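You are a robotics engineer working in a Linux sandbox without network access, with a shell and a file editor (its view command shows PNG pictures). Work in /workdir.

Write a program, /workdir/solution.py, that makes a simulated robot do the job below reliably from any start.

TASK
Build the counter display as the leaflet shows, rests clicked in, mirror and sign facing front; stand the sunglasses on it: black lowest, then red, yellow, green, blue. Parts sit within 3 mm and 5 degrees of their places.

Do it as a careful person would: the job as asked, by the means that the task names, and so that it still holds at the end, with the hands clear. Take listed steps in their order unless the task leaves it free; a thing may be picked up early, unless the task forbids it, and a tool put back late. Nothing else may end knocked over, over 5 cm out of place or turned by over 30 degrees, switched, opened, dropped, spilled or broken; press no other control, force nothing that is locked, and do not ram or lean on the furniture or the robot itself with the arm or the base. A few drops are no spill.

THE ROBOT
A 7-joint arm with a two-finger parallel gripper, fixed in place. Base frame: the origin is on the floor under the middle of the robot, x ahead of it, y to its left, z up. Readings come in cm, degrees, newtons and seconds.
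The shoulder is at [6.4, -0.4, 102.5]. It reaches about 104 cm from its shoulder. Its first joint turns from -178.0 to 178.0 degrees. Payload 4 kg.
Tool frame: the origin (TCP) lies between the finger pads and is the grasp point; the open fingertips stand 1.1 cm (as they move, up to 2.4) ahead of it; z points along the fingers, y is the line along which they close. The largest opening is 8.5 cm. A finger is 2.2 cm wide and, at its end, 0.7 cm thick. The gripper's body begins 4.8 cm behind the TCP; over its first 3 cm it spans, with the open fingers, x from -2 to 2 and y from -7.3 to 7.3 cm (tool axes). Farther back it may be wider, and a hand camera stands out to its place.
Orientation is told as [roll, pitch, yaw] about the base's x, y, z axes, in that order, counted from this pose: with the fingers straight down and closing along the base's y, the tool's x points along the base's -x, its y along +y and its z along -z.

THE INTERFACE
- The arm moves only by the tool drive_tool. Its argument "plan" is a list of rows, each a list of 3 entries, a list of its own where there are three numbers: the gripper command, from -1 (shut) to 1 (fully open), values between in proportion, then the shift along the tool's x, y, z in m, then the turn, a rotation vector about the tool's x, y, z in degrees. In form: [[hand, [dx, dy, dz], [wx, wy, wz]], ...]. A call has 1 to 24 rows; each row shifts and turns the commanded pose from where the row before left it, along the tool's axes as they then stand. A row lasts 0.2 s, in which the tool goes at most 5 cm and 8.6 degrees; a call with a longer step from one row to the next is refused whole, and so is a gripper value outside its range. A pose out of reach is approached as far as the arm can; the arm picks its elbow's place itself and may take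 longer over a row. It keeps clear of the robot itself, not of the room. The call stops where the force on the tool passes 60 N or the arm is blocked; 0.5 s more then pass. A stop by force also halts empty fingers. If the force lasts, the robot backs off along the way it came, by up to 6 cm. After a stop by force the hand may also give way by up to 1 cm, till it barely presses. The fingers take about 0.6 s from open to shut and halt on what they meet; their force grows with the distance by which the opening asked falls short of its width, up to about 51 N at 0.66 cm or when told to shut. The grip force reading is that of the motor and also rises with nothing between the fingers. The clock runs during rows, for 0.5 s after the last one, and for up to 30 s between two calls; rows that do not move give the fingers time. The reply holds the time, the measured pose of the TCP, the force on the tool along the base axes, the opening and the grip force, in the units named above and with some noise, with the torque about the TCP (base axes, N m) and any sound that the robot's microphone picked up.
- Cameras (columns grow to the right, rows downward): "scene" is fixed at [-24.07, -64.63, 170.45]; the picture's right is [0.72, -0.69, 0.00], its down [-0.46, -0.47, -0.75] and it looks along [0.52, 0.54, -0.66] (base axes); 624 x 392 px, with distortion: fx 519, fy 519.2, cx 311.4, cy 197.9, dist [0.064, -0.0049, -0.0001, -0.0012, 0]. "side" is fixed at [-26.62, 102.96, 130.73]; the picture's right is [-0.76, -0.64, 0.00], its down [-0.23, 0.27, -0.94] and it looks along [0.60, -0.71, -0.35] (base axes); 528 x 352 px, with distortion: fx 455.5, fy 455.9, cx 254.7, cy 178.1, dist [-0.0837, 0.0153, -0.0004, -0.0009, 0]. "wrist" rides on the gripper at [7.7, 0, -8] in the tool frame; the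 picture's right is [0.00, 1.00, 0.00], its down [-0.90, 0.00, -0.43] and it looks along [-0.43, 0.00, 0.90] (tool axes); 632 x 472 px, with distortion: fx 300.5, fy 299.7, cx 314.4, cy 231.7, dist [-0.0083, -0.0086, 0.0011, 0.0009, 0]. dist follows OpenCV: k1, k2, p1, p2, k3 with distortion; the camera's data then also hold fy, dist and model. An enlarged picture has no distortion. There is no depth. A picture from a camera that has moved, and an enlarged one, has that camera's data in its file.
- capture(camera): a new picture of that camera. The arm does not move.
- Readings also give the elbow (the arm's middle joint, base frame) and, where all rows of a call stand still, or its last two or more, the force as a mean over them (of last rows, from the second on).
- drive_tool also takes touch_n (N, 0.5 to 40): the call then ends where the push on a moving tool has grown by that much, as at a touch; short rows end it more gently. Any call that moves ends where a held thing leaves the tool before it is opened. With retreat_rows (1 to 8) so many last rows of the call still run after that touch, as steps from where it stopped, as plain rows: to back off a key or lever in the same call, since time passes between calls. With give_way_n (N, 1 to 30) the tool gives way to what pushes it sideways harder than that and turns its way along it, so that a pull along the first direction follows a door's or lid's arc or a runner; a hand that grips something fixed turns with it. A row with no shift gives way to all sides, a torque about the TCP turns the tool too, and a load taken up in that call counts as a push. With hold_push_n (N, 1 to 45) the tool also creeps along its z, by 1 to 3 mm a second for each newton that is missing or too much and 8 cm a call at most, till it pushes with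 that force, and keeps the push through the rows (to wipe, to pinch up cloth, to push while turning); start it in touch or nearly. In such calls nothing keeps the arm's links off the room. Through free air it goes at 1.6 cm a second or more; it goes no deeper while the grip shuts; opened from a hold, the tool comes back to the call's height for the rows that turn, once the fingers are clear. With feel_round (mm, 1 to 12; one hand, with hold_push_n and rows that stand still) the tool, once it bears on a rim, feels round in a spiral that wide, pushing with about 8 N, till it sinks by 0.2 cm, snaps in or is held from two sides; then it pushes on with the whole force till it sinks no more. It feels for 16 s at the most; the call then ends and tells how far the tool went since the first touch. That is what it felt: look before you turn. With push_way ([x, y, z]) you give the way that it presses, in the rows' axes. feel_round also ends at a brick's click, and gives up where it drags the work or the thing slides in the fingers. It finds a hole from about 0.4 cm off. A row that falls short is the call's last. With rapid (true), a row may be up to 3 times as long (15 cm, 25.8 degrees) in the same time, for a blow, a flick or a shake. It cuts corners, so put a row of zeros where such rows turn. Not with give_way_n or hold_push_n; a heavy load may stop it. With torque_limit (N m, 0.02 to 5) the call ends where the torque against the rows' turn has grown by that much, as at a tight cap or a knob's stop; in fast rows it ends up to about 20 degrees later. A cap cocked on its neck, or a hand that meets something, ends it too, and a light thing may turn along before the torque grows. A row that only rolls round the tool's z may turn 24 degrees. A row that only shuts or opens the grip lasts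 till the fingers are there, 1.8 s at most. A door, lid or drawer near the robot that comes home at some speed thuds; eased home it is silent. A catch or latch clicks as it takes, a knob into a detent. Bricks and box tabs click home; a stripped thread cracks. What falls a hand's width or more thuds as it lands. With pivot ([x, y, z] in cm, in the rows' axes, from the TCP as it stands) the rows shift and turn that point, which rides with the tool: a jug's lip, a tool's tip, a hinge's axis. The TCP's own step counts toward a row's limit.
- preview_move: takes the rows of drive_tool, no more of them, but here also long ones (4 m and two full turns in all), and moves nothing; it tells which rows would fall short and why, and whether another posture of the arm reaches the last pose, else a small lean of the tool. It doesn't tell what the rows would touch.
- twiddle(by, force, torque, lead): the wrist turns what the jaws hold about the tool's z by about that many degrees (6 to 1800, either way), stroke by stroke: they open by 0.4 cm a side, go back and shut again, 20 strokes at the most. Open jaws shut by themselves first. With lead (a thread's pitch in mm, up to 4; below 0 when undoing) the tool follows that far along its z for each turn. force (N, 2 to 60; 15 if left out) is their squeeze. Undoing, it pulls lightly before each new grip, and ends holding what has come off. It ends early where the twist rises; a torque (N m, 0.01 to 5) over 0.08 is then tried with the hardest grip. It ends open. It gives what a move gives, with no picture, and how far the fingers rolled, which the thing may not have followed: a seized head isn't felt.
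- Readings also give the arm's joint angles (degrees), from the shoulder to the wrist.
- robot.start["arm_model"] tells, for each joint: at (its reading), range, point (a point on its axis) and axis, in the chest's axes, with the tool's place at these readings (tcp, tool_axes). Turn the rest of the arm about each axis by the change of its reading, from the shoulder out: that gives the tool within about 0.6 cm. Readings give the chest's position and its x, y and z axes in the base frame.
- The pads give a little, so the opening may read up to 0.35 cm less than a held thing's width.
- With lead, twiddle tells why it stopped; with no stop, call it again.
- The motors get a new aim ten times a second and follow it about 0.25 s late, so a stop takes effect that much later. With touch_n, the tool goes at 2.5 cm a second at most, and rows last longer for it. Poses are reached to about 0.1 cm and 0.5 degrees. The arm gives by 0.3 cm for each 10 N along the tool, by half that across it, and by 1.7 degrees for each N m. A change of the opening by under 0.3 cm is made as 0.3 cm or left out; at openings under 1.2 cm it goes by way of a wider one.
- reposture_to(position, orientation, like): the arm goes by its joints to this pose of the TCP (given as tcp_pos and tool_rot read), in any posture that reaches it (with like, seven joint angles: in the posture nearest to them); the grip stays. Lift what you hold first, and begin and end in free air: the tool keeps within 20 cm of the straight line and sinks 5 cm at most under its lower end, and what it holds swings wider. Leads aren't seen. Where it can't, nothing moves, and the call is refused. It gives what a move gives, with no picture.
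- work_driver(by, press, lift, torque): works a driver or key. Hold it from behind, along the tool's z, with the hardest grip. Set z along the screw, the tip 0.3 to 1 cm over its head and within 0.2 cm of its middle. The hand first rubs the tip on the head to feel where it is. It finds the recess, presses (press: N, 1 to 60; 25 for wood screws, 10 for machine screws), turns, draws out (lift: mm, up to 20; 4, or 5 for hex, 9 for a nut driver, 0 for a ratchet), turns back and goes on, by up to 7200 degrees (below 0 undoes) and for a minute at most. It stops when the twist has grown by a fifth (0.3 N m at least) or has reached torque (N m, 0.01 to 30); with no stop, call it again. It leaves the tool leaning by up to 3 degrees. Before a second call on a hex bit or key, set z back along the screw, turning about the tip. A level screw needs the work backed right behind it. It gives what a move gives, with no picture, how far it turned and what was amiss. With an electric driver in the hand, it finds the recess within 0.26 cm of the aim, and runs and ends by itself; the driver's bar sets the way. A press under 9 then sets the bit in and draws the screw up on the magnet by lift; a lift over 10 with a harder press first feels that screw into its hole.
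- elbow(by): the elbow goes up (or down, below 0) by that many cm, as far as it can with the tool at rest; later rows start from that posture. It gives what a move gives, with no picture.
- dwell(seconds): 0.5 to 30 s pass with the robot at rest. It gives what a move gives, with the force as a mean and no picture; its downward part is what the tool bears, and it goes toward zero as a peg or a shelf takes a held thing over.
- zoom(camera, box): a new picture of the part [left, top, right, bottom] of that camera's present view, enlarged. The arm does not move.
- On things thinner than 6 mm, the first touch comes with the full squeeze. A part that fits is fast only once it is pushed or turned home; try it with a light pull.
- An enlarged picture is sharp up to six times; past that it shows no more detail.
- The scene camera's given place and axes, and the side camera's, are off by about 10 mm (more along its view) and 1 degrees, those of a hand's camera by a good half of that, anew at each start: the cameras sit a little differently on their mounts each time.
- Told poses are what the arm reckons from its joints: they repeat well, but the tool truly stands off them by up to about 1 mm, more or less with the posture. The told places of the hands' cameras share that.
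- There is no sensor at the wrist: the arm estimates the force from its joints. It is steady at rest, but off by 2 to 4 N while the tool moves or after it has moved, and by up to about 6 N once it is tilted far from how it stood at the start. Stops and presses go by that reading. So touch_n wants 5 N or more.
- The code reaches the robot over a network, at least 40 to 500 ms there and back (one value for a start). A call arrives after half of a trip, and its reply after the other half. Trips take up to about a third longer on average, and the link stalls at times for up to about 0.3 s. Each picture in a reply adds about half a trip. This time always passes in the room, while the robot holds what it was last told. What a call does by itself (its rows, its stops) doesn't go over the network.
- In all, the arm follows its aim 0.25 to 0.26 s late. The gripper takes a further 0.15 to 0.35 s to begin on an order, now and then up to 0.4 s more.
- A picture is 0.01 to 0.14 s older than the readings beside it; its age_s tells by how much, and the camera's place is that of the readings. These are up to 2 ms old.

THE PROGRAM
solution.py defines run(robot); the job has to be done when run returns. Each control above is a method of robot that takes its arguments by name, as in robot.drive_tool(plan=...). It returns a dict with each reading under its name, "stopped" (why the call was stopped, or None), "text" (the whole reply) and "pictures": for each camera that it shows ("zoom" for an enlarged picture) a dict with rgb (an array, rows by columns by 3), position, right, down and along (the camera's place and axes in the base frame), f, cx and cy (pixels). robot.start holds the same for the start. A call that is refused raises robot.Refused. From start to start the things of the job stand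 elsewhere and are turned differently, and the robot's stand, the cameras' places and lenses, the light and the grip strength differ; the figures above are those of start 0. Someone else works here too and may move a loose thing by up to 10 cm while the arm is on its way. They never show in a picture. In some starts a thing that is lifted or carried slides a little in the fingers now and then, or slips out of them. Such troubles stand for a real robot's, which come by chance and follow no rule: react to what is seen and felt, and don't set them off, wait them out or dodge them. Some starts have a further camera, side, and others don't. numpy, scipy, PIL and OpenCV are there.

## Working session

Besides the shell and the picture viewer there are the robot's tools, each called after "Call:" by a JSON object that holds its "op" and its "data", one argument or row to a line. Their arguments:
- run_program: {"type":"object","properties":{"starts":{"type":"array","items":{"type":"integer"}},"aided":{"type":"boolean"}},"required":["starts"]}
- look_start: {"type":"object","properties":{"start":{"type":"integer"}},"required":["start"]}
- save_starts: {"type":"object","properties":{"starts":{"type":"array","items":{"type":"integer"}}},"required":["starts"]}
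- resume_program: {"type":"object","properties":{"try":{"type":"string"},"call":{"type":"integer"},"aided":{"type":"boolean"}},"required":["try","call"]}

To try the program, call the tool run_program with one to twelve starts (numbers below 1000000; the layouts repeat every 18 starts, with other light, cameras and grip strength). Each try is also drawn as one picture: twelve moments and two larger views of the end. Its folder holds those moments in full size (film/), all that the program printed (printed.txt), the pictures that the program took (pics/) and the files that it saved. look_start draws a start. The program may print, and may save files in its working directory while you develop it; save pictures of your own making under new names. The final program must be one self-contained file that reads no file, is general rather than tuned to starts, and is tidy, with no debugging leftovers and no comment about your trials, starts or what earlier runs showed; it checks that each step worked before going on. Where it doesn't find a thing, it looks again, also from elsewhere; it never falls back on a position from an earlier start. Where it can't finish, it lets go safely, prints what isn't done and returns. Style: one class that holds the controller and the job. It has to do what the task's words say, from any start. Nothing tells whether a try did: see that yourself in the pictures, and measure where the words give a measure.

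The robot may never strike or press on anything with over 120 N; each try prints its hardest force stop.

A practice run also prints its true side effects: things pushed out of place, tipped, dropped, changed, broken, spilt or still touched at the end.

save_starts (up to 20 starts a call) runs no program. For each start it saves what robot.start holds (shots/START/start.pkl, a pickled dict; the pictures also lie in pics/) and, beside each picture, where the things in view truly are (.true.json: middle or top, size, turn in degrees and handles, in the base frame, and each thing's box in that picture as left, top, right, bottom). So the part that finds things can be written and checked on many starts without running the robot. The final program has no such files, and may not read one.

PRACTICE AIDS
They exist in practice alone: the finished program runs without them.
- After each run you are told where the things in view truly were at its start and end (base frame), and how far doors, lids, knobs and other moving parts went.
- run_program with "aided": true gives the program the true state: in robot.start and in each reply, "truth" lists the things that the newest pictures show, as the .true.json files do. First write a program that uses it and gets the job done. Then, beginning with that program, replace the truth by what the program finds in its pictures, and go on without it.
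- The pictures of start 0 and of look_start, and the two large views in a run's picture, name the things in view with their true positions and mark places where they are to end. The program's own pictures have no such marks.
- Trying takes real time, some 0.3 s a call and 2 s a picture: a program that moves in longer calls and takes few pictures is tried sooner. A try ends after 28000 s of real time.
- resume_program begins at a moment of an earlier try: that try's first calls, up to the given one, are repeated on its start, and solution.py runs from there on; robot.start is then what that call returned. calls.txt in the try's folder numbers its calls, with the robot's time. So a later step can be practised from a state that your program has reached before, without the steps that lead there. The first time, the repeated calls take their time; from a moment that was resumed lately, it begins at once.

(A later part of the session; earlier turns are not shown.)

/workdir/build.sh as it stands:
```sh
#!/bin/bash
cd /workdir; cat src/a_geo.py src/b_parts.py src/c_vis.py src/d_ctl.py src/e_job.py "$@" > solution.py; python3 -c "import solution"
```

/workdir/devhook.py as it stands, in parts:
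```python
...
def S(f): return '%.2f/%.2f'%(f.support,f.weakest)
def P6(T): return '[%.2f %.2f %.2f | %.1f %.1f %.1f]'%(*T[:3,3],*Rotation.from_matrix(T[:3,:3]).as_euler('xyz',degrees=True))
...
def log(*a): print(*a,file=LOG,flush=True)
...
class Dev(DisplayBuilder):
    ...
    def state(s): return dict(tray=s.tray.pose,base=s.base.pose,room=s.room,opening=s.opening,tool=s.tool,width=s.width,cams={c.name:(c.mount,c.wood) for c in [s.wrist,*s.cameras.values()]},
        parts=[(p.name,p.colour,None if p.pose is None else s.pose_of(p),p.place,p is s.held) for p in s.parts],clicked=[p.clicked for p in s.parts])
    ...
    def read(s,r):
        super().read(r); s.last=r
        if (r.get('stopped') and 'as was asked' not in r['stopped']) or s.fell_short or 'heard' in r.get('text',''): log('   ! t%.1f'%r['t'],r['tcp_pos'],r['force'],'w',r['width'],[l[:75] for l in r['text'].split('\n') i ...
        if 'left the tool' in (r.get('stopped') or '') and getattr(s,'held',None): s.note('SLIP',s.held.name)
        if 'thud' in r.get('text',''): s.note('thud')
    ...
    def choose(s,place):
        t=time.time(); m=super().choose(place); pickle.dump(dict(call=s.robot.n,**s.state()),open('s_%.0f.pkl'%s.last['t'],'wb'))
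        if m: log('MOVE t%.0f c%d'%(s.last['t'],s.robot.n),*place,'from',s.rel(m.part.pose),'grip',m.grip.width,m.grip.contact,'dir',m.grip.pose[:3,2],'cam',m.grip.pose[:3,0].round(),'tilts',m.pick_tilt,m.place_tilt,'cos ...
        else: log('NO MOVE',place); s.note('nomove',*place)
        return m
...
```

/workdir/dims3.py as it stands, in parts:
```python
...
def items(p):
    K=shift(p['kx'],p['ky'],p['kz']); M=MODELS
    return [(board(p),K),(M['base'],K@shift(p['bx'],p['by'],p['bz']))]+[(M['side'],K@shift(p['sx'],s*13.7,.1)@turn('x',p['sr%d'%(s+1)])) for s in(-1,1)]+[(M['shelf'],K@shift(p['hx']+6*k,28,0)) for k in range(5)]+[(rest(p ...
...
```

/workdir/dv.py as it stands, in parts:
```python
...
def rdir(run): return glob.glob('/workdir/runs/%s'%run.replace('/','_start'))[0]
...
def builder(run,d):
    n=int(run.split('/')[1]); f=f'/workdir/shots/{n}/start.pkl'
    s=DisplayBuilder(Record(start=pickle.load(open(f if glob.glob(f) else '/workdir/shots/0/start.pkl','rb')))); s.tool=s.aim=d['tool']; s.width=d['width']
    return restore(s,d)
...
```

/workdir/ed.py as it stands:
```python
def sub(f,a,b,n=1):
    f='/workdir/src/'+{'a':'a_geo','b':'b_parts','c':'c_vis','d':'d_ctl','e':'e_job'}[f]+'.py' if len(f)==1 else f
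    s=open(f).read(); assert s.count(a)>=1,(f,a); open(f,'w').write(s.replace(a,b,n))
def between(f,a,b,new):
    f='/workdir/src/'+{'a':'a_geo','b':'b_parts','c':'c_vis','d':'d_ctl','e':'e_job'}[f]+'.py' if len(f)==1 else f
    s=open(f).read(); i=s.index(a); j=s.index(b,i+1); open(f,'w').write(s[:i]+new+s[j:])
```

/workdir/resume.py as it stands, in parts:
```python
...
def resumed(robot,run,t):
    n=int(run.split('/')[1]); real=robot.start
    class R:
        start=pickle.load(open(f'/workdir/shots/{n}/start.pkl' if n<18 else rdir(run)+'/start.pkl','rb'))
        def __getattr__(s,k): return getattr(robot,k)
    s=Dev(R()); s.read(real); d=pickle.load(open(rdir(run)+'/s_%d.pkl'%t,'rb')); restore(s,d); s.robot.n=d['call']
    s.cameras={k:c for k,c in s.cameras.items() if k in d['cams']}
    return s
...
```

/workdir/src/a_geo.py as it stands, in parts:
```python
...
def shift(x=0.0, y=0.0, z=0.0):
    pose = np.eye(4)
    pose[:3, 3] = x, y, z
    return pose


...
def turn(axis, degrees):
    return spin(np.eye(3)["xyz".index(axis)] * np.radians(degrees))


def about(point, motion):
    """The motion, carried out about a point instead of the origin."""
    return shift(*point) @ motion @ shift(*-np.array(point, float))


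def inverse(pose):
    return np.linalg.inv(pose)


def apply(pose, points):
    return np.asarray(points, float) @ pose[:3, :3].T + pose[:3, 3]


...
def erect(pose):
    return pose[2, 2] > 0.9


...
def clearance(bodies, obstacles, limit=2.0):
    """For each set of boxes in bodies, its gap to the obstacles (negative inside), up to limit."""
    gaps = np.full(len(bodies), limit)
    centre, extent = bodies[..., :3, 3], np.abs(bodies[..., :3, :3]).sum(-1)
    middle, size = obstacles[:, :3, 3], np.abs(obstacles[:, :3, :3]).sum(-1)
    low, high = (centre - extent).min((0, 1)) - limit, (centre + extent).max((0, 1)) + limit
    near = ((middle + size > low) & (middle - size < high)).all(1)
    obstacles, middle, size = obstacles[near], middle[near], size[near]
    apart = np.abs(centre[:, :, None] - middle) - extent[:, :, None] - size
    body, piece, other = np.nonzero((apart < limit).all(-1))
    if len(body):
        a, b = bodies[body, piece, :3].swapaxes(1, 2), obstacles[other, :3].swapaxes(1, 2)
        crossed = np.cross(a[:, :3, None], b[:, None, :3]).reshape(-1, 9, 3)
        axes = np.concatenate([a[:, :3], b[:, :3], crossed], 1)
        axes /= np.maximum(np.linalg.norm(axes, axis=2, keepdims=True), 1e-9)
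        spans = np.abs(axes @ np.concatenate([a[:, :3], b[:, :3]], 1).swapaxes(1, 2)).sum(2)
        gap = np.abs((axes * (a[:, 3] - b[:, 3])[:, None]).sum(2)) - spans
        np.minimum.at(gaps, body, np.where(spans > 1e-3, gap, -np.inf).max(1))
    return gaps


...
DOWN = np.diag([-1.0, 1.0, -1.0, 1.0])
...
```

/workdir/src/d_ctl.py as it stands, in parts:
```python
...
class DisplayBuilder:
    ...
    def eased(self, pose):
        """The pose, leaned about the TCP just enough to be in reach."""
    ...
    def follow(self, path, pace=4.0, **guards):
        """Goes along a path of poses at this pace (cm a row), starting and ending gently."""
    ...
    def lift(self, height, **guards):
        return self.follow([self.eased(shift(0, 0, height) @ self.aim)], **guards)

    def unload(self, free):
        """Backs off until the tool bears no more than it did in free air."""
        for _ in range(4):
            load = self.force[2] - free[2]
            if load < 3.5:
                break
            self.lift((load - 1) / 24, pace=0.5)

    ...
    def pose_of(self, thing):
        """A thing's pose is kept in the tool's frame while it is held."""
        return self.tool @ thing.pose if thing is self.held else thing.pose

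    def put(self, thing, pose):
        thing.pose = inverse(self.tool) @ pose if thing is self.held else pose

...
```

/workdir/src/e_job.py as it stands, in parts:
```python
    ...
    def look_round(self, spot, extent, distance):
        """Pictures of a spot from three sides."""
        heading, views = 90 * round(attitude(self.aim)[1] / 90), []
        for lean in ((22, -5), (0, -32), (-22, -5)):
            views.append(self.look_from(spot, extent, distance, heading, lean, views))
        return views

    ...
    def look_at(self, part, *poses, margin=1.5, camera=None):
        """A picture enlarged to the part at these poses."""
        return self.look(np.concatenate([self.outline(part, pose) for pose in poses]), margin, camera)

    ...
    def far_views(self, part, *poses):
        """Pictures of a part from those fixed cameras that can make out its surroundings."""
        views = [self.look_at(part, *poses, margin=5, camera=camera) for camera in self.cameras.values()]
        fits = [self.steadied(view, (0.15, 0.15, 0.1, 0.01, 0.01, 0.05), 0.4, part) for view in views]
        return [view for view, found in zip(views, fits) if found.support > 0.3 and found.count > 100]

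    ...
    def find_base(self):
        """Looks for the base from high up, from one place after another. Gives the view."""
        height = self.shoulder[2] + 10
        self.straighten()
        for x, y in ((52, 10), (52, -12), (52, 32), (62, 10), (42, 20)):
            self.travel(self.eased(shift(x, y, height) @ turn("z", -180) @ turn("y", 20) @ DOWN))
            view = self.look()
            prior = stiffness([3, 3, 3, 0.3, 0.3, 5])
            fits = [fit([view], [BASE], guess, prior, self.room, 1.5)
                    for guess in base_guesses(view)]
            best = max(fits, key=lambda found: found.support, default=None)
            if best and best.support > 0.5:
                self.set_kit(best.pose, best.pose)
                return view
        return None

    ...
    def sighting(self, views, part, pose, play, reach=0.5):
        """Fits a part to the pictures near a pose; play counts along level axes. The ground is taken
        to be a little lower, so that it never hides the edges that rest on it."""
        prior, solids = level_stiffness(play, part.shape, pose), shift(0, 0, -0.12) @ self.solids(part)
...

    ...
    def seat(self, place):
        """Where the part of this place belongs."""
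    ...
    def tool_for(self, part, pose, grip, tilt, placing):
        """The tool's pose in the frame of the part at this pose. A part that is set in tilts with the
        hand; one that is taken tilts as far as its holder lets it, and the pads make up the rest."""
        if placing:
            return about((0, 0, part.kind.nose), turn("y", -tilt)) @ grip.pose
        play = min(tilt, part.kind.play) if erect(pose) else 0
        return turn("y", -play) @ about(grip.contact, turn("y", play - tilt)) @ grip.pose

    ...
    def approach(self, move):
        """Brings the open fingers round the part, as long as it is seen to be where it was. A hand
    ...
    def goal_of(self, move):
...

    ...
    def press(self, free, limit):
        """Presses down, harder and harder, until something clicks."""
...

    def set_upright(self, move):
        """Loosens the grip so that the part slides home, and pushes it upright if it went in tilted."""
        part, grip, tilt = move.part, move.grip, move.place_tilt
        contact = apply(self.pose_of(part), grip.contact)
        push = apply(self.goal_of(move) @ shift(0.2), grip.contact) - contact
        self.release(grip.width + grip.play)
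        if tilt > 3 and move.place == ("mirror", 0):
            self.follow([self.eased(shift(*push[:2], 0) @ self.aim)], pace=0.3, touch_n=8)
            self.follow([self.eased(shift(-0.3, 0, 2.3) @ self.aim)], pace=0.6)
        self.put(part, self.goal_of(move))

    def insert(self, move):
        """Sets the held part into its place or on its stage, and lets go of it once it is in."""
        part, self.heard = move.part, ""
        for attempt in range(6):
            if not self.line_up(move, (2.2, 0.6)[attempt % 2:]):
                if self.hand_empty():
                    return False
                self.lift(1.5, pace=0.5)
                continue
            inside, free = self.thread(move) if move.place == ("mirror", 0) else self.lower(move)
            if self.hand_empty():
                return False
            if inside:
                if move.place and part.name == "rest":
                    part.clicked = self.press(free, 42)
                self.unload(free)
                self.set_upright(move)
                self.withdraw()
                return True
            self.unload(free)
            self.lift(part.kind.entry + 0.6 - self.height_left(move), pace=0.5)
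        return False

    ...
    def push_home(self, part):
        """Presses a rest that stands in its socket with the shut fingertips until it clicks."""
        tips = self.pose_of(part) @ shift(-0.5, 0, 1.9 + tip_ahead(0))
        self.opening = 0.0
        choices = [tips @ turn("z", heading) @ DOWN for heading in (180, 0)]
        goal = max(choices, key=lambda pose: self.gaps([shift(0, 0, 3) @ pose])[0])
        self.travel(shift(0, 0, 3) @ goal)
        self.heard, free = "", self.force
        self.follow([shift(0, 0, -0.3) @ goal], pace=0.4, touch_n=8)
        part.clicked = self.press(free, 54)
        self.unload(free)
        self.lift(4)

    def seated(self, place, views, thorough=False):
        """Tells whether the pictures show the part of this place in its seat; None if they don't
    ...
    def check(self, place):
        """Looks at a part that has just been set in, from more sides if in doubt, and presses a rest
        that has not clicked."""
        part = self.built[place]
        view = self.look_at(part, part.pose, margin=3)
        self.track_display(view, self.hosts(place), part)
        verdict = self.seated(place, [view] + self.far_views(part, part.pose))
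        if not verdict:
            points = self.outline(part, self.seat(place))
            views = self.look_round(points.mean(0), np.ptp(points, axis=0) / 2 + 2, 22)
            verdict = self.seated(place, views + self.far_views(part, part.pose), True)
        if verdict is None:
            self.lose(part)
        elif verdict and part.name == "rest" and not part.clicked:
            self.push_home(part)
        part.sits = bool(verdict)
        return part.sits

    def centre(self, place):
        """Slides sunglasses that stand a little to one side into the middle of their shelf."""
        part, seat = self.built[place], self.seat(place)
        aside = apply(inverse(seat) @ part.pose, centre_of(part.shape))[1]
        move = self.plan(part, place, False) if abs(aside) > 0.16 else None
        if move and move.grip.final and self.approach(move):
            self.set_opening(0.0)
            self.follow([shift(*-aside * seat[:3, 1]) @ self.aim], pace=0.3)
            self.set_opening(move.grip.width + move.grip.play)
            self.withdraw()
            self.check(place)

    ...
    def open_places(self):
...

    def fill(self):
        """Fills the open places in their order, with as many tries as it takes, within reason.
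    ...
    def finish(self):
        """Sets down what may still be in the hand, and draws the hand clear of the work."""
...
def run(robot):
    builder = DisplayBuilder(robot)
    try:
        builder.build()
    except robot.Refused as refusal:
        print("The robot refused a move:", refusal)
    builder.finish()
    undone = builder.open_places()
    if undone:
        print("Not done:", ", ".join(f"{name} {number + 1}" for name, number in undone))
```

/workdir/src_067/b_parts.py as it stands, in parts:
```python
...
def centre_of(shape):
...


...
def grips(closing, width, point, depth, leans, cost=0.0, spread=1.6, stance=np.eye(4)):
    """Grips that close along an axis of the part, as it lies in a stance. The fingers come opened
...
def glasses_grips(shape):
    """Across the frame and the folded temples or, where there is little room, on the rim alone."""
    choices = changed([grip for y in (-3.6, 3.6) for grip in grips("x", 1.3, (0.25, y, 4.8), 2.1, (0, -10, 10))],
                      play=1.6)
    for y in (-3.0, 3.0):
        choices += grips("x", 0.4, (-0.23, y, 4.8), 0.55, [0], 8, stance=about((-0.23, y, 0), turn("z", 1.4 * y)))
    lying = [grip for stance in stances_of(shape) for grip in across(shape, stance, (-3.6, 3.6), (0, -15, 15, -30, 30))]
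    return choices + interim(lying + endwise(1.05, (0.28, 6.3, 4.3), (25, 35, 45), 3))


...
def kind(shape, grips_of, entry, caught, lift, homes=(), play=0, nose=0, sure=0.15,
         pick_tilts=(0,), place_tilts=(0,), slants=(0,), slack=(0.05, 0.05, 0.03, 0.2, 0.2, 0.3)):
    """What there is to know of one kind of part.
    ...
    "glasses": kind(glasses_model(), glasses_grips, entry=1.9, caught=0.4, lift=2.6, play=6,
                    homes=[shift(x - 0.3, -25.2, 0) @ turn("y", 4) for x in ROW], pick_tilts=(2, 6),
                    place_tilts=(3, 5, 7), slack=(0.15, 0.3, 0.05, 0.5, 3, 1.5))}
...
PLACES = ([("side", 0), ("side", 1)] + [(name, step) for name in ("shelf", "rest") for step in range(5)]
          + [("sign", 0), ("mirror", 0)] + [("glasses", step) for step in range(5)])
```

```bash
cd /workdir && python - <<'EOT'
exec(open('ed.py').read())
sub('a','np.full(len(bodies), limit)','np.full(len(bodies), float(limit))')
between('e','    def set_upright(self, move):','    def insert(self, move):','''    def set_upright(self, move):
        """Loosens the grip so that the part slides home, and pushes it upright if it went in tilted.
        With sunglasses the hand leans away further as it does so, to keep off the mirror."""
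        part, grip = move.part, move.grip
        contact = apply(self.pose_of(part), grip.contact)
        push = shift(*(apply(self.goal_of(move) @ shift(0.2), grip.contact) - contact)[:2], 0)
        self.release(grip.width + grip.play)
        if move.place and move.place_tilt > 3:
            lean = about(contact, turn("y", -5 if part.name == "glasses" else 0))
            self.follow([self.eased(push @ lean @ self.aim)], pace=0.3, touch_n=8)
            self.follow([self.eased(shift(-0.3, 0, 2.3) @ self.aim)], pace=0.6)
        self.put(part, self.goal_of(move))

''')
EOT
cat > e1.py <<'EOT'
@guarded
def run(robot):
    s=resumed(robot,'067/88',802)
    rel=s.release; wd=s.withdraw
    def release(o):
        p=s.held; rel(o)
        if p:
            f=s.sighting([s.look_at(p,p.pose)]+s.far_views(p,p.pose),p,p.pose,(.3,.3,.1,2,6,2)); log('   after release',P6(inverse(s.seat(('glasses',4)))@f.pose),S(f))
    s.release=release
    for k in range(4):
        s.fill(); s.built['glasses',4].sits=k==3
    for k in (4,3,0,1):
        p=('glasses',k); log('CENTRE',k); s.look_round(s.seat(p)[:3,3],(3,9,4),22); s.check(p)
        if k>2: s.built[p].pose=shift(0,-0.2)@s.built[p].pose
        log('aside',apply(inverse(s.seat(p))@s.built[p].pose,centre_of(s.built[p].shape)))
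        s.centre(p)
    s.finish()
EOT
./build.sh devhook.py resume.py e1.py; rm -f log.txt moves.txt
```

```text
(no output)
```

Call:
{"op": "resume_program", "data": {
  "try": "067_start88",
  "call": 520
}}

```text
start 88: the program ran to its end; ended at 1589 s after 315 calls; force stops 0; side effects: none; picture: runs/069_start88/film.png
truly, at the start (base frame, cm): stepped side middle [60.1, 26.2, 84.3], turned -90.0 degrees; stepped side middle [60.1, -1.2, 84.3], turned -90.0 degrees; display shelf middle [44.8, 40.5, 75.6], turned -90.0 degrees; black display sunglasses middle [63.1, -12.7, 77.3], turned -90.0 degrees; display shelf middle [50.8, 40.5, 75.6], turned -90.0 degrees; red display sunglasses middle [45.1, -12.7, 77.3], turned -90.0 degrees; display shelf middle [56.8, 40.5, 75.6], turned -90.0 degrees; yellow display sunglasses middle [69.1, -12.7, 77.3], turned -90.0 degrees; display shelf middle [62.8, 40.5, 75.6], turned -90.0 degrees; green display sunglasses middle [51.1, -12.7, 77.3], turned -90.0 degrees; display shelf middle [68.8, 40.5, 75.6], turned -90.0 degrees; blue display sunglasses middle [57.1, -12.7, 77.3], turned -90.0 degrees; display mirror middle [74.8, -16.0, 80.5], turned -90.0 degrees; name sign middle [74.8, 40.5, 76.7], turned -90.0 degrees; nose rest middle [45.3, -25.5, 77.6], turned -90.0 degrees; nose rest middle [51.3, -25.5, 77.6], turned -90.0 degrees
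truly, at the end (base frame, cm): stepped side middle [61.2, 20.8, 84.7], turned -90.0 degrees; stepped side middle [61.2, 4.4, 84.7], turned -90.0 degrees; display shelf middle [50.6, 12.6, 78.8], turned -90.0 degrees; black display sunglasses middle [50.2, 12.5, 81.4], turned -90.0 degrees; display shelf middle [55.4, 12.6, 81.6], turned -90.0 degrees; red display sunglasses middle [54.9, 12.4, 84.2], turned -89.0 degrees; display shelf middle [60.2, 12.6, 84.4], turned -90.0 degrees; yellow display sunglasses middle [59.8, 12.5, 87.0], turned -90.0 degrees; display shelf middle [65.0, 12.6, 87.2], turned -90.0 degrees; green display sunglasses middle [64.6, 12.7, 89.8], turned -89.0 degrees; display shelf middle [69.8, 12.6, 90.0], turned -90.0 degrees; blue display sunglasses middle [69.3, 12.8, 92.6], turned -89.0 degrees; display mirror middle [73.1, 12.5, 95.8], turned -90.0 degrees; name sign middle [47.1, 12.6, 77.1], turned -90.0 degrees; nose rest middle [50.5, 12.6, 80.8], turned -90.0 degrees; nose rest middle [55.3, 12.6, 83.6], turned -90.0 degrees
notes nomove glasses 4 t843 | drag glasses False t843 | nomove glasses 4 t884 | drag glasses False t884 | nomove glasses 4 t928 | drag glasses False t928 | nopick glasses t1008 | nomove glasses 4 t1033 | drag glasses False t1033 | nomove glasses 4 t1074 | drag glasses False t1074 | nomove glasses 4 t1118 | drag glasses False t1118 | nomove glasses 4 t1163 | drag glasses False t1163 | nopick glasses t1236 | unseated sign 0 False t1262 | nomove glasses 4 t1262 | drag glasses False t1262 | nomove glasses 4 t1308 | drag glasses False t1308 | nomove glasses 4 t1352 | drag glasses False t1352 | nomove glasses 4 t1397 | drag glasses False t1397 | nomove glasses 4 t1441 | drag glasses False t1441 | unseated glasses 4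 False t1494 real 817
```

```bash
cd /workdir && grep -v "^   v[0-9]\|   far \|disp\|held\|picked" runs/069_start88/log.txt | cut -c1-160 | head -70
```

```text
MOVE t803 c520 glasses 4 from [-3.28 -25.19 -0.02 | -0.0 3.5 -0.3] grip 0.4 [-0.23  3.    4.52] dir [ 0.  0. -1.] cam [-0. -1.  0.] tilts 2 7 cost 9.1 
   seen glasses True 0.65/0.24 409 [0.27 0.01 0.03 | 0.0 -0.4 0.2] 
   lowered left 0.02 F [-1.  -0.6  4.7] lat [0.   0.07]
   after release [0.19 -0.03 0.04 | -0.7 -6.3 -1.9] 0.42/0.23
   seated True 0.58/0.36 759 [-0.05 0.14 0.11 | 0.1 2.2 1.1] 
NO MOVE ('glasses', 4)
DRAG glasses False None calls 551 551
   TRAY True 0.68 11921 [0.02 -0.01 0.05 | 0.0 0.0 0.1]
STOCK True 6 v11
NO MOVE ('glasses', 4)
DRAG glasses False None calls 564 564
   TRAY True 0.68 11932 [-0.01 0.01 0.01 | 0.0 0.0 0.0]
STOCK True 6 v17
NO MOVE ('glasses', 4)
DRAG glasses False None calls 578 578
   TRAY True 0.68 11962 [0.01 0.01 0.01 | 0.0 0.0 -0.0]
STOCK True 6 v23
MOVE t972 c592 glasses 4 from [9.03 0.20 15.38 | -0.1 2.5 0.9] grip 0.4 [-0.23  3.    4.52] dir [ 0.01  0.19 -0.98] cam [-0. -1. -0.] tilts 6 0 cost 42.9 stage 
   seen glasses True 0.62/0.27 420 [-0.07 -0.04 0.01 | -0.0 0.2 0.4] 
   TRAY True 0.31 9584 [-0.04 0.02 -0.05 | 0.0 0.0 -0.1]
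STOCK True 3 v27
   seated True 0.73/0.59 156 [0.08 -0.01 -0.04 | -0.0 0.3 -0.0] 
   seated True 0.62/0.59 481 [0.12 -0.05 -0.01 | 0.1 -0.2 -0.1] 
   seated True 0.57/0.19 447 [0.08 -0.18 0.00 | 0.3 1.0 -0.2] 
   seated True 0.61/0.35 474 [0.17 -0.21 -0.03 | -0.2 -0.3 0.1] 
   seated True 0.63/0.37 485 [0.08 -0.12 -0.04 | 0.0 0.5 0.2] 
   seated True 0.62/0.43 532 [-0.04 -0.17 -0.04 | 0.7 2.2 1.1] 
   seated True 0.56/0.44 586 [-0.01 0.15 0.09 | 0.1 2.0 0.4] 
NO MOVE ('glasses', 4)
DRAG glasses False None calls 617 617
   TRAY True 0.67 11945 [0.04 -0.03 0.05 | 0.0 0.0 0.1]
STOCK True 6 v36
NO MOVE ('glasses', 4)
DRAG glasses False None calls 630 630
   TRAY True 0.67 11955 [-0.00 0.00 -0.00 | 0.0 0.0 0.0]
STOCK True 6 v42
NO MOVE ('glasses', 4)
DRAG glasses False None calls 644 644
   TRAY True 0.69 11991 [-0.00 0.00 -0.01 | 0.0 0.0 -0.0]
STOCK True 6 v48
NO MOVE ('glasses', 4)
DRAG glasses False None calls 658 658
   TRAY True 0.68 11962 [-0.01 -0.00 0.01 | 0.0 0.0 0.0]
STOCK True 6 v54
MOVE t1207 c672 glasses 4 from [9.04 0.21 15.36 | 0.1 2.5 0.6] grip 0.4 [-0.23  3.    4.52] dir [ 0.01  0.13 -0.99] cam [0. 1. 0.] tilts 6 0 cost 46.6 stage [2.
   seen glasses True 0.58/0.20 285 [-0.03 0.08 -0.00 | -0.0 0.1 0.3] 
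   TRAY True 0.32 9855 [0.01 0.01 -0.04 | 0.0 0.0 -0.1]
STOCK True 3 v58
   seated False 0.67/0.64 232 [0.13 -0.01 1.16 | 0.2 -1.4 -0.1] 
   seated True 0.80/0.77 261 [0.08 -0.01 -0.05 | 0.1 0.0 -0.1] 
   seated True 0.64/0.58 476 [0.05 -0.04 0.03 | -0.1 -0.2 -0.0] 
   seated True 0.58/0.23 450 [0.06 0.10 -0.01 | -0.0 0.7 -0.2] 
   seated True 0.61/0.43 473 [0.06 -0.13 -0.04 | -0.4 0.8 -0.1] 
   seated True 0.65/0.39 500 [0.06 0.01 -0.07 | 0.3 0.5 -0.0] 
   seated True 0.61/0.39 533 [-0.03 -0.13 -0.04 | -0.2 2.0 0.9] 
   seated True 0.57/0.47 587 [-0.06 0.19 0.10 | -0.9 2.0 0.1] 
NO MOVE ('glasses', 4)
DRAG glasses False None calls 698 698
   TRAY True 0.67 11931 [-0.01 -0.01 0.03 | 0.0 0.0 0.1]
STOCK True 6 v68
NO MOVE ('glasses', 4)
DRAG glasses False None calls 711 711
   TRAY True 0.67 11935 [-0.00 0.00 -0.02 | 0.0 0.0 -0.0]
STOCK True 6 v74
NO MOVE ('glasses', 4)
DRAG glasses False None calls 725 725
   TRAY True 0.69 11940 [0.01 -0.00 0.01 | 0.0 0.0 -0.0]
STOCK True 6 v80
NO MOVE ('glasses', 4)
DRAG glasses False None calls 739 739
```

```bash
cd /workdir && python - <<'EOT'
exec(open('ed.py').read())
sub('e','play = min(tilt, part.kind.play) if erect(pose) else 0','play = min(tilt, part.kind.play, 2 if part.place else tilt) if erect(pose) else 0')
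sub('b','''    for y in (-3.0, 3.0):
        choices += grips("x", 0.4, (-0.23, y, 4.8), 0.55, [0], 8, stance=about((-0.23, y, 0), turn("z", 1.4 * y)))
''','''    for y, (spread, cost) in itertools.product((-3.0, 3.0), ((1.6, 8), (0.85, 12))):
        choices += grips("x", 0.4, (-0.23, y, 4.8), 0.55, [0], cost, spread, about((-0.23, y, 0), turn("z", 1.4 * y)))
''')
sub('b','pick_tilts=(2, 6),','pick_tilts=(2, 6, 11),')
sub('e','if move and move.grip.final and self.approach(move):','if move and move.grip.final and move.pick_tilt < 3 and self.approach(move):')
EOT
cat > t49.py <<'EOT'
exec(open('dv.py').read())
s=state('069/88',843); m=s.choose(('glasses',4)); print(m.grip.contact,m.grip.spread,m.pick_tilt,m.place_tilt,m.cost,m.place)
for r in (79,80,85,93,96):
  for t in sorted(int(f.split('s_')[-1][:-4]) for f in glob.glob(rdir('067/%d'%r)+'/s_*'))[-5:]:
    s=state('067/%d'%r,t); pl=[p for p in PLACES if p not in s.built][0]; m=s.choose(pl); print(r,pl,m.grip.contact,m.grip.spread,m.pick_tilt,m.place_tilt,'%.1f'%m.cost)
EOT
python t49.py; sed -i 's/for k in (4,3,0,1)/for k in (0,)/' e1.py; ./build.sh devhook.py resume.py e1.py; rm -f log.txt moves.txt
```

```text
[-0.23  3.    4.52] 0.85 11 7 23.81093150992823 ('glasses', 4)
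79 ('glasses', 0) [ 0.25 -3.6   3.75] 1.6 2 3 0.0
79 ('glasses', 1) [ 0.25 -3.42  3.77] 1.6 2 3 0.8
79 ('glasses', 2) [ 0.25 -3.6   3.75] 1.6 2 3 0.0
79 ('glasses', 3) [ 0.25 -3.6   3.75] 1.6 2 3 0.0
79 ('glasses', 4) [-0.23  3.    4.52] 1.6 2 7 9.7
80 ('glasses', 0) [ 0.25 -3.6   3.75] 1.6 2 3 0.0
80 ('glasses', 1) [ 0.25 -3.6   3.75] 1.6 2 3 0.0
80 ('glasses', 2) [ 0.25 -3.6   3.75] 1.6 2 3 0.0
80 ('glasses', 3) [ 0.25 -3.6   3.75] 1.6 2 3 0.0
80 ('glasses', 4) [-0.23 -3.    4.52] 1.6 2 7 9.6
85 ('glasses', 0) [ 0.25 -3.6   3.75] 1.6 2 3 0.0
85 ('glasses', 1) [ 0.25 -3.6   3.75] 1.6 2 3 0.0
85 ('glasses', 2) [0.25 3.6  3.75] 1.6 2 3 0.0
85 ('glasses', 3) [ 0.25 -3.6   3.75] 1.6 2 3 0.0
85 ('glasses', 4) [-0.23 -3.    4.52] 1.6 2 7 9.9
93 ('glasses', 0) [ 0.25 -3.6   3.75] 1.6 2 3 0.0
93 ('glasses', 1) [ 0.25 -3.6   3.75] 1.6 2 3 0.0
93 ('glasses', 2) [ 0.25 -3.6   3.75] 1.6 2 3 0.0
93 ('glasses', 3) [ 0.25 -3.6   3.75] 1.6 2 3 0.0
93 ('glasses', 4) [-0.23  3.    4.52] 1.6 2 7 9.7
96 ('glasses', 0) [ 0.25 -3.6   3.75] 1.6 2 3 0.0
96 ('glasses', 1) [ 0.25 -3.6   3.75] 1.6 2 3 0.0
96 ('glasses', 2) [ 0.25 -3.6   3.75] 1.6 2 3 0.0
96 ('glasses', 3) [ 0.25 -3.6   3.75] 1.6 2 3 0.0
96 ('glasses', 4) [-0.23 -3.    4.52] 1.6 2 7 10.6
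```

Call:
{"op": "resume_program", "data": {
  "try": "067_start88",
  "call": 520
}}

```text
start 88: the program ran to its end; ended at 977 s after 127 calls; force stops 0; side effects: none; picture: runs/070_start88/film.png
truly, at the start (base frame, cm): stepped side middle [60.1, 26.2, 84.3], turned -90.0 degrees; stepped side middle [60.1, -1.2, 84.3], turned -90.0 degrees; display shelf middle [44.8, 40.5, 75.6], turned -90.0 degrees; black display sunglasses middle [63.1, -12.7, 77.3], turned -90.0 degrees; display shelf middle [50.8, 40.5, 75.6], turned -90.0 degrees; red display sunglasses middle [45.1, -12.7, 77.3], turned -90.0 degrees; display shelf middle [56.8, 40.5, 75.6], turned -90.0 degrees; yellow display sunglasses middle [69.1, -12.7, 77.3], turned -90.0 degrees; display shelf middle [62.8, 40.5, 75.6], turned -90.0 degrees; green display sunglasses middle [51.1, -12.7, 77.3], turned -90.0 degrees; display shelf middle [68.8, 40.5, 75.6], turned -90.0 degrees; blue display sunglasses middle [57.1, -12.7, 77.3], turned -90.0 degrees; display mirror middle [74.8, -16.0, 80.5], turned -90.0 degrees; name sign middle [74.8, 40.5, 76.7], turned -90.0 degrees; nose rest middle [45.3, -25.5, 77.6], turned -90.0 degrees; nose rest middle [51.3, -25.5, 77.6], turned -90.0 degrees
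truly, at the end (base frame, cm): stepped side middle [61.2, 20.8, 84.7], turned -90.0 degrees; stepped side middle [61.2, 4.4, 84.7], turned -90.0 degrees; display shelf middle [50.6, 12.6, 78.8], turned -90.0 degrees; black display sunglasses middle [50.1, 12.3, 81.4], turned -90.0 degrees; display shelf middle [55.4, 12.6, 81.6], turned -90.0 degrees; red display sunglasses middle [54.9, 12.4, 84.2], turned -89.0 degrees; display shelf middle [60.2, 12.6, 84.4], turned -90.0 degrees; yellow display sunglasses middle [59.8, 12.5, 87.0], turned -90.0 degrees; display shelf middle [65.0, 12.6, 87.2], turned -90.0 degrees; green display sunglasses middle [64.5, 12.4, 89.8], turned -89.0 degrees; display shelf middle [69.8, 12.6, 90.0], turned -90.0 degrees; blue display sunglasses middle [69.3, 12.5, 92.6], turned -90.0 degrees; display mirror middle [73.2, 12.5, 95.8], turned -90.0 degrees; name sign middle [47.1, 12.5, 77.1], turned -90.0 degrees; nose rest middle [50.5, 12.6, 80.8], turned -90.0 degrees; nose rest middle [55.3, 12.6, 83.6], turned -90.0 degrees
notes  real 293
```

```bash
cd /workdir; grep -v "^   v[0-9]\|   far \|disp" runs/070_start88/log.txt | cut -c1-160 | head -50
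```

```text
MOVE t803 c520 glasses 4 from [-3.28 -25.19 -0.02 | -0.0 3.5 -0.3] grip 0.4 [-0.23  3.    4.52] dir [ 0.  0. -1.] cam [-0. -1.  0.] tilts 2 7 cost 9.1 
   seen glasses True 0.65/0.23 408 [0.26 0.01 0.03 | 0.0 -0.4 0.2] 
   picked True w 0.44 F [ 0.5 -1.1  1.1]
   held True 0.64/0.38 0.63/0.36 494  [-0.01 -0.12 0.04 | -0.7 -0.2 -1.8] 
   held True 0.62/0.35 0.62/0.32 515  [0.04 0.01 -0.00 | -0.0 -0.1 -0.0] 
   lowered left 0.03 F [0.7 1.4 2.6] lat [-0.03  0.05]
   after release [-0.02 0.08 0.10 | -0.1 -12.8 -0.1] 0.62/0.26
   seated True 0.59/0.37 761 [-0.01 0.05 0.10 | -0.1 1.9 0.2] 
MOVE t842 c550 glasses 4 from [9.07 0.11 15.37 | -0.0 1.8 0.2] grip 0.4 [-0.23  3.    4.52] dir [ 0.  0. -1.] cam [-0. -1.  0.] tilts 11 7 cost 23.1 
   seen glasses True 0.59/0.24 433 [-0.02 -0.02 0.02 | -0.0 0.1 0.6] 
   picked True w 0.44 F [ 2.2 -0.2  1.1]
   held True 0.60/0.33 0.61/0.35 484  [-0.13 -0.06 0.02 | -0.5 1.4 -1.4] 
   held True 0.62/0.33 0.63/0.34 510  [-0.07 0.07 -0.04 | 0.4 1.5 -0.1] 
   lowered left 0.02 F [-1.9 -0.8  2.1] lat [0.02 0.04]
   after release [0.10 -0.05 0.02 | -1.3 -4.5 -0.2] 0.58/0.26
   seated True 0.59/0.35 761 [0.05 0.05 0.07 | -0.2 0.9 0.4] 
MOVE t875 c576 glasses 4 from [9.12 0.12 15.42 | -0.0 0.9 0.5] grip 0.4 [-0.23  3.    4.52] dir [ 0.  0. -1.] cam [-0. -1.  0.] tilts 11 7 cost 19.9 
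   seen glasses True 0.59/0.23 432 [-0.02 -0.05 0.01 | -0.0 -0.0 0.4] 
   picked True w 0.44 F [1.6 0.  0.1]
   held True 0.58/0.32 0.62/0.37 487  [0.04 0.03 -0.01 | 0.4 -1.5 -1.1] 
   held True 0.57/0.27 0.55/0.27 515  [0.05 -0.00 -0.01 | 0.1 -0.6 0.2] 
   ! t905.1 [68.66, 15.65, 96.93] [2.4, -0.8, 1.5] w 0.44 ['stopped in row 4: it sank and bears again, or is held from two sides; the c']
   lowered left 0.05 F [ 0.8 -1.  -0.7] lat [0.28 0.08]
   after release [-0.07 0.05 0.07 | -0.8 1.9 -1.2] 0.44/0.29
   seated True 0.59/0.39 760 [-0.07 0.04 0.13 | -0.3 2.7 -0.2] 
MOVE t916 c605 glasses 4 from [9.00 0.14 15.36 | 0.0 2.8 -0.2] grip 0.4 [-0.23 -3.    4.52] dir [ 0.  0. -1.] cam [-0.  1.  0.] tilts 11 7 cost 25.0 
   seen glasses True 0.56/0.20 424 [-0.01 -0.02 0.01 | -0.0 -0.1 0.8] 
   picked True w 0.44 F [ 2.1 -0.3  0.7]
   held True 0.60/0.34 0.61/0.35 618  [0.06 0.03 0.01 | 0.1 -0.6 0.3] 
   held True 0.59/0.31 0.59/0.32 659  [0.02 0.01 0.00 | -0.0 -0.2 -0.1] 
   lowered left -0.02 F [-0.5  1.1  3.5] lat [ 0.02 -0.04]
   after release [-0.00 -0.07 0.03 | 0.1 -1.6 1.0] 0.52/0.28
   seated True 0.60/0.37 767 [-0.06 -0.06 0.10 | -0.2 1.7 -0.4] 
CENTRE 0
   seated True 0.53/0.27 727 [-0.10 -0.17 0.02 | -0.5 2.9 -0.3] 
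aside [-0.   -0.15  2.71]
```

```bash
cd /workdir && sed -i 's/if abs(aside) > 0.16 else/if abs(aside) > 0.14 else/' src/e_job.py; grep -h "press" runs/067_start86/log.txt | cut -c1-100; grep -c "heard: snap" runs/067_start*/log.txt | tr '\n' ' '; awk '/MOVE .*mirror 0/{f=1} /MOVE .*glasses 0/{f=0} f' runs/067_start87/log.txt | grep -v "^   v[0-9]\|   far " | cut -c1-150; grep -h "threaded" runs/067_start*/log.txt
```

```text
   press True F [-5.4 -3.3 26.5] dz -0.12
   press False F [-10.7  -3.3  41.6] dz -0.41
   press True F [-7.1 -2.3 36.2] dz -0.18
   press True F [-9.6 -1.6 36.1] dz -0.45
   press False F [-11.5  -3.   39.5] dz -0.36
   press True F [-9.9  0.1 40.9] dz -0.17
   press True F [-8.7 -0.5 26.6] dz -0.14
runs/067_start79/log.txt:5 runs/067_start80/log.txt:5 runs/067_start81/log.txt:5 runs/067_start82/log.txt:5 runs/067_start83/log.txt:5 runs/067_start84/log.txt:5 runs/067_start85/log.txt:5 runs/067_start86/log.txt:5 runs/067_start87/log.txt:5 runs/067_start88/log.txt:5 runs/067_start93/log.txt:5 runs/067_start96/log.txt:5 MOVE t724 c443 mirror 0 from [14.60 -28.47 0.09 | -0.0 -0.3 0.1] grip 0.3 [ 0.   -3.   10.25] dir [ 0.  0. -1.] cam [-0. -1.  0.] tilts 0 2 cost 0.9 
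   seen mirror True 0.80/0.51 150 [0.04 0.09 0.00 | -0.0 -0.4 -0.5] 
   picked True w 0.27 F [ 0.1 -0.5 -0.6]
   disp True 0.72 884 [0.01 -0.06 0.02 | 0.0 0.0 -0.1]
   held True 0.64/0.58 0.74/0.63 321  [-0.06 -0.21 0.24 | -0.1 0.1 0.0] 
   disp True 0.71 1030 [0.00 0.03 0.00 | 0.0 0.0 0.0]
   held True 0.71/0.64 0.73/0.65 346  [-0.07 0.01 -0.01 | -0.0 0.2 0.0] 
   wipe y False calls 463 482
   threaded False left 3.80 F [-1.   0.3  5.3] lat [ 0.55 -0.53]
   disp True 0.71 1046 [-0.00 0.02 0.00 | 0.0 0.0 0.0]
   held True 0.72/0.63 0.72/0.63 343  [0.03 0.02 0.01 | 0.1 -0.1 -0.1] 
   wipe y False calls 491 510
   threaded False left 3.83 F [-0.7  1.5  3.9] lat [ 0.58 -0.52]
   disp True 0.72 883 [-0.00 -0.05 0.02 | 0.0 0.0 -0.0]
   held True 0.72/0.63 0.73/0.64 324  [-0.05 -0.01 -0.01 | 0.0 0.2 0.0] 
   disp True 0.71 1035 [-0.00 0.05 -0.02 | 0.0 0.0 0.0]
   held True 0.72/0.63 0.72/0.64 340  [0.01 0.03 0.01 | 0.2 -0.1 -0.0] 
   wipe x True calls 524 537
   threaded True left 1.66 F [4.4 0.7 5.6] lat [-0.33  0.09]
   disp True 0.70 1228 [-0.07 -0.01 -0.02 | 0.0 0.0 0.1]
   seated True 0.66/0.54 461 [0.04 -0.08 0.10 | 0.2 0.1 0.4] 
   threaded True left 1.03 F [ 1.8 -0.1  0.9] lat [-0.14  0.08]
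   threaded True left 2.24 F [2.1 0.6 6. ] lat [-0.25 -0.1 ]
   threaded True left 2.06 F [2.5 1.  5.2] lat [-0.23  0.08]
   threaded True left 1.50 F [ 3.8 -0.8  5.2] lat [-0.25  0.14]
   threaded True left 1.36 F [ 2.6  0.3 -0.7] lat [-0.19  0.11]
   threaded True left 1.30 F [3.3 0.4 0.9] lat [-0.3   0.05]
   threaded True left 2.35 F [ 3.1 -0.5  4.1] lat [-0.24  0.1 ]
   threaded True left 1.07 F [3.4 0.3 0.1] lat [-0.2  0.1]
   threaded False left 3.80 F [-1.   0.3  5.3] lat [ 0.55 -0.53]
   threaded False left 3.83 F [-0.7  1.5  3.9] lat [ 0.58 -0.52]
   threaded True left 1.66 F [4.4 0.7 5.6] lat [-0.33  0.09]
   threaded True left 1.94 F [2.4 1.  5.3] lat [-0.08  0.07]
   threaded True left 2.11 F [ 0.9 -0.2  4. ] lat [-0.23  0.09]
   threaded True left 2.04 F [ 3.  -1.1  5. ] lat [-0.33 -0.17]
```

```bash
cd /workdir && python - <<'EOT'
exec(open('ed.py').read())
sub('e','''        elif verdict and part.name == "rest" and not part.clicked:
            self.push_home(part)
''','''        elif verdict and part.name == "rest":
            part.clicked = part.clicked or any(self.push_home(part) for _ in range(3))
''')
sub('e','''        part.clicked = self.press(free, 54)
        self.unload(free)
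        self.lift(4)
''','''        clicked = self.press(free, 54)
        self.unload(free)
        self.lift(4)
        return clicked
''')
sub('e','with the shut fingertips until it clicks."""','with the shut fingertips. Tells whether it clicks."""')
between('e','def run(robot):','    builder = DisplayBuilder','''    def report(self):
        """Prints what isn't done."""
        for name, number in self.open_places():
            print(f"Not in place: {name} {number + 1}")
        for (name, number), part in self.built.items():
            if name == "rest" and not part.clicked:
                print(f"Not clicked in: rest {number + 1}")


def run(robot):
''')
sub('e','''@ DOWN))


    def report''','''@ DOWN))

    def report''')
s=open('src/e_job.py').read(); i=s.index('    undone = builder.open_places()'); open('src/e_job.py','w').write(s[:i]+'    builder.report()\n')
EOT
tail -32 src/e_job.py; awk 'length>120' src/*.py; ./build.sh devhook.py; rm -f log.txt moves.txt; rm -rf src_071; cp -r src src_071; rm -f runs/06[0-9]*/v*.pkl
```

```text
            if not self.fill():
                return
            self.inspect()
            if not self.open_places():
                return

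    def finish(self):
        """Sets down what may still be in the hand, and draws the hand clear of the work."""
        if self.held:
            self.lift(self.tray.pose[2, 3] - self.tool[2, 3], pace=0.5, touch_n=7)
            self.release(self.width + 0.85)
            self.withdraw()
        if self.tray.pose is not None:
            self.travel(self.eased(self.tray.pose @ shift(-8, 0, 40) @ turn("z", attitude(self.aim)[1]) @ DOWN))

    def report(self):
        """Prints what isn't done."""
        for name, number in self.open_places():
            print(f"Not in place: {name} {number + 1}")
        for (name, number), part in self.built.items():
            if name == "rest" and not part.clicked:
                print(f"Not clicked in: rest {number + 1}")


def run(robot):
    builder = DisplayBuilder(robot)
    try:
        builder.build()
    except robot.Refused as refusal:
        print("The robot refused a move:", refusal)
    builder.finish()
    builder.report()
```

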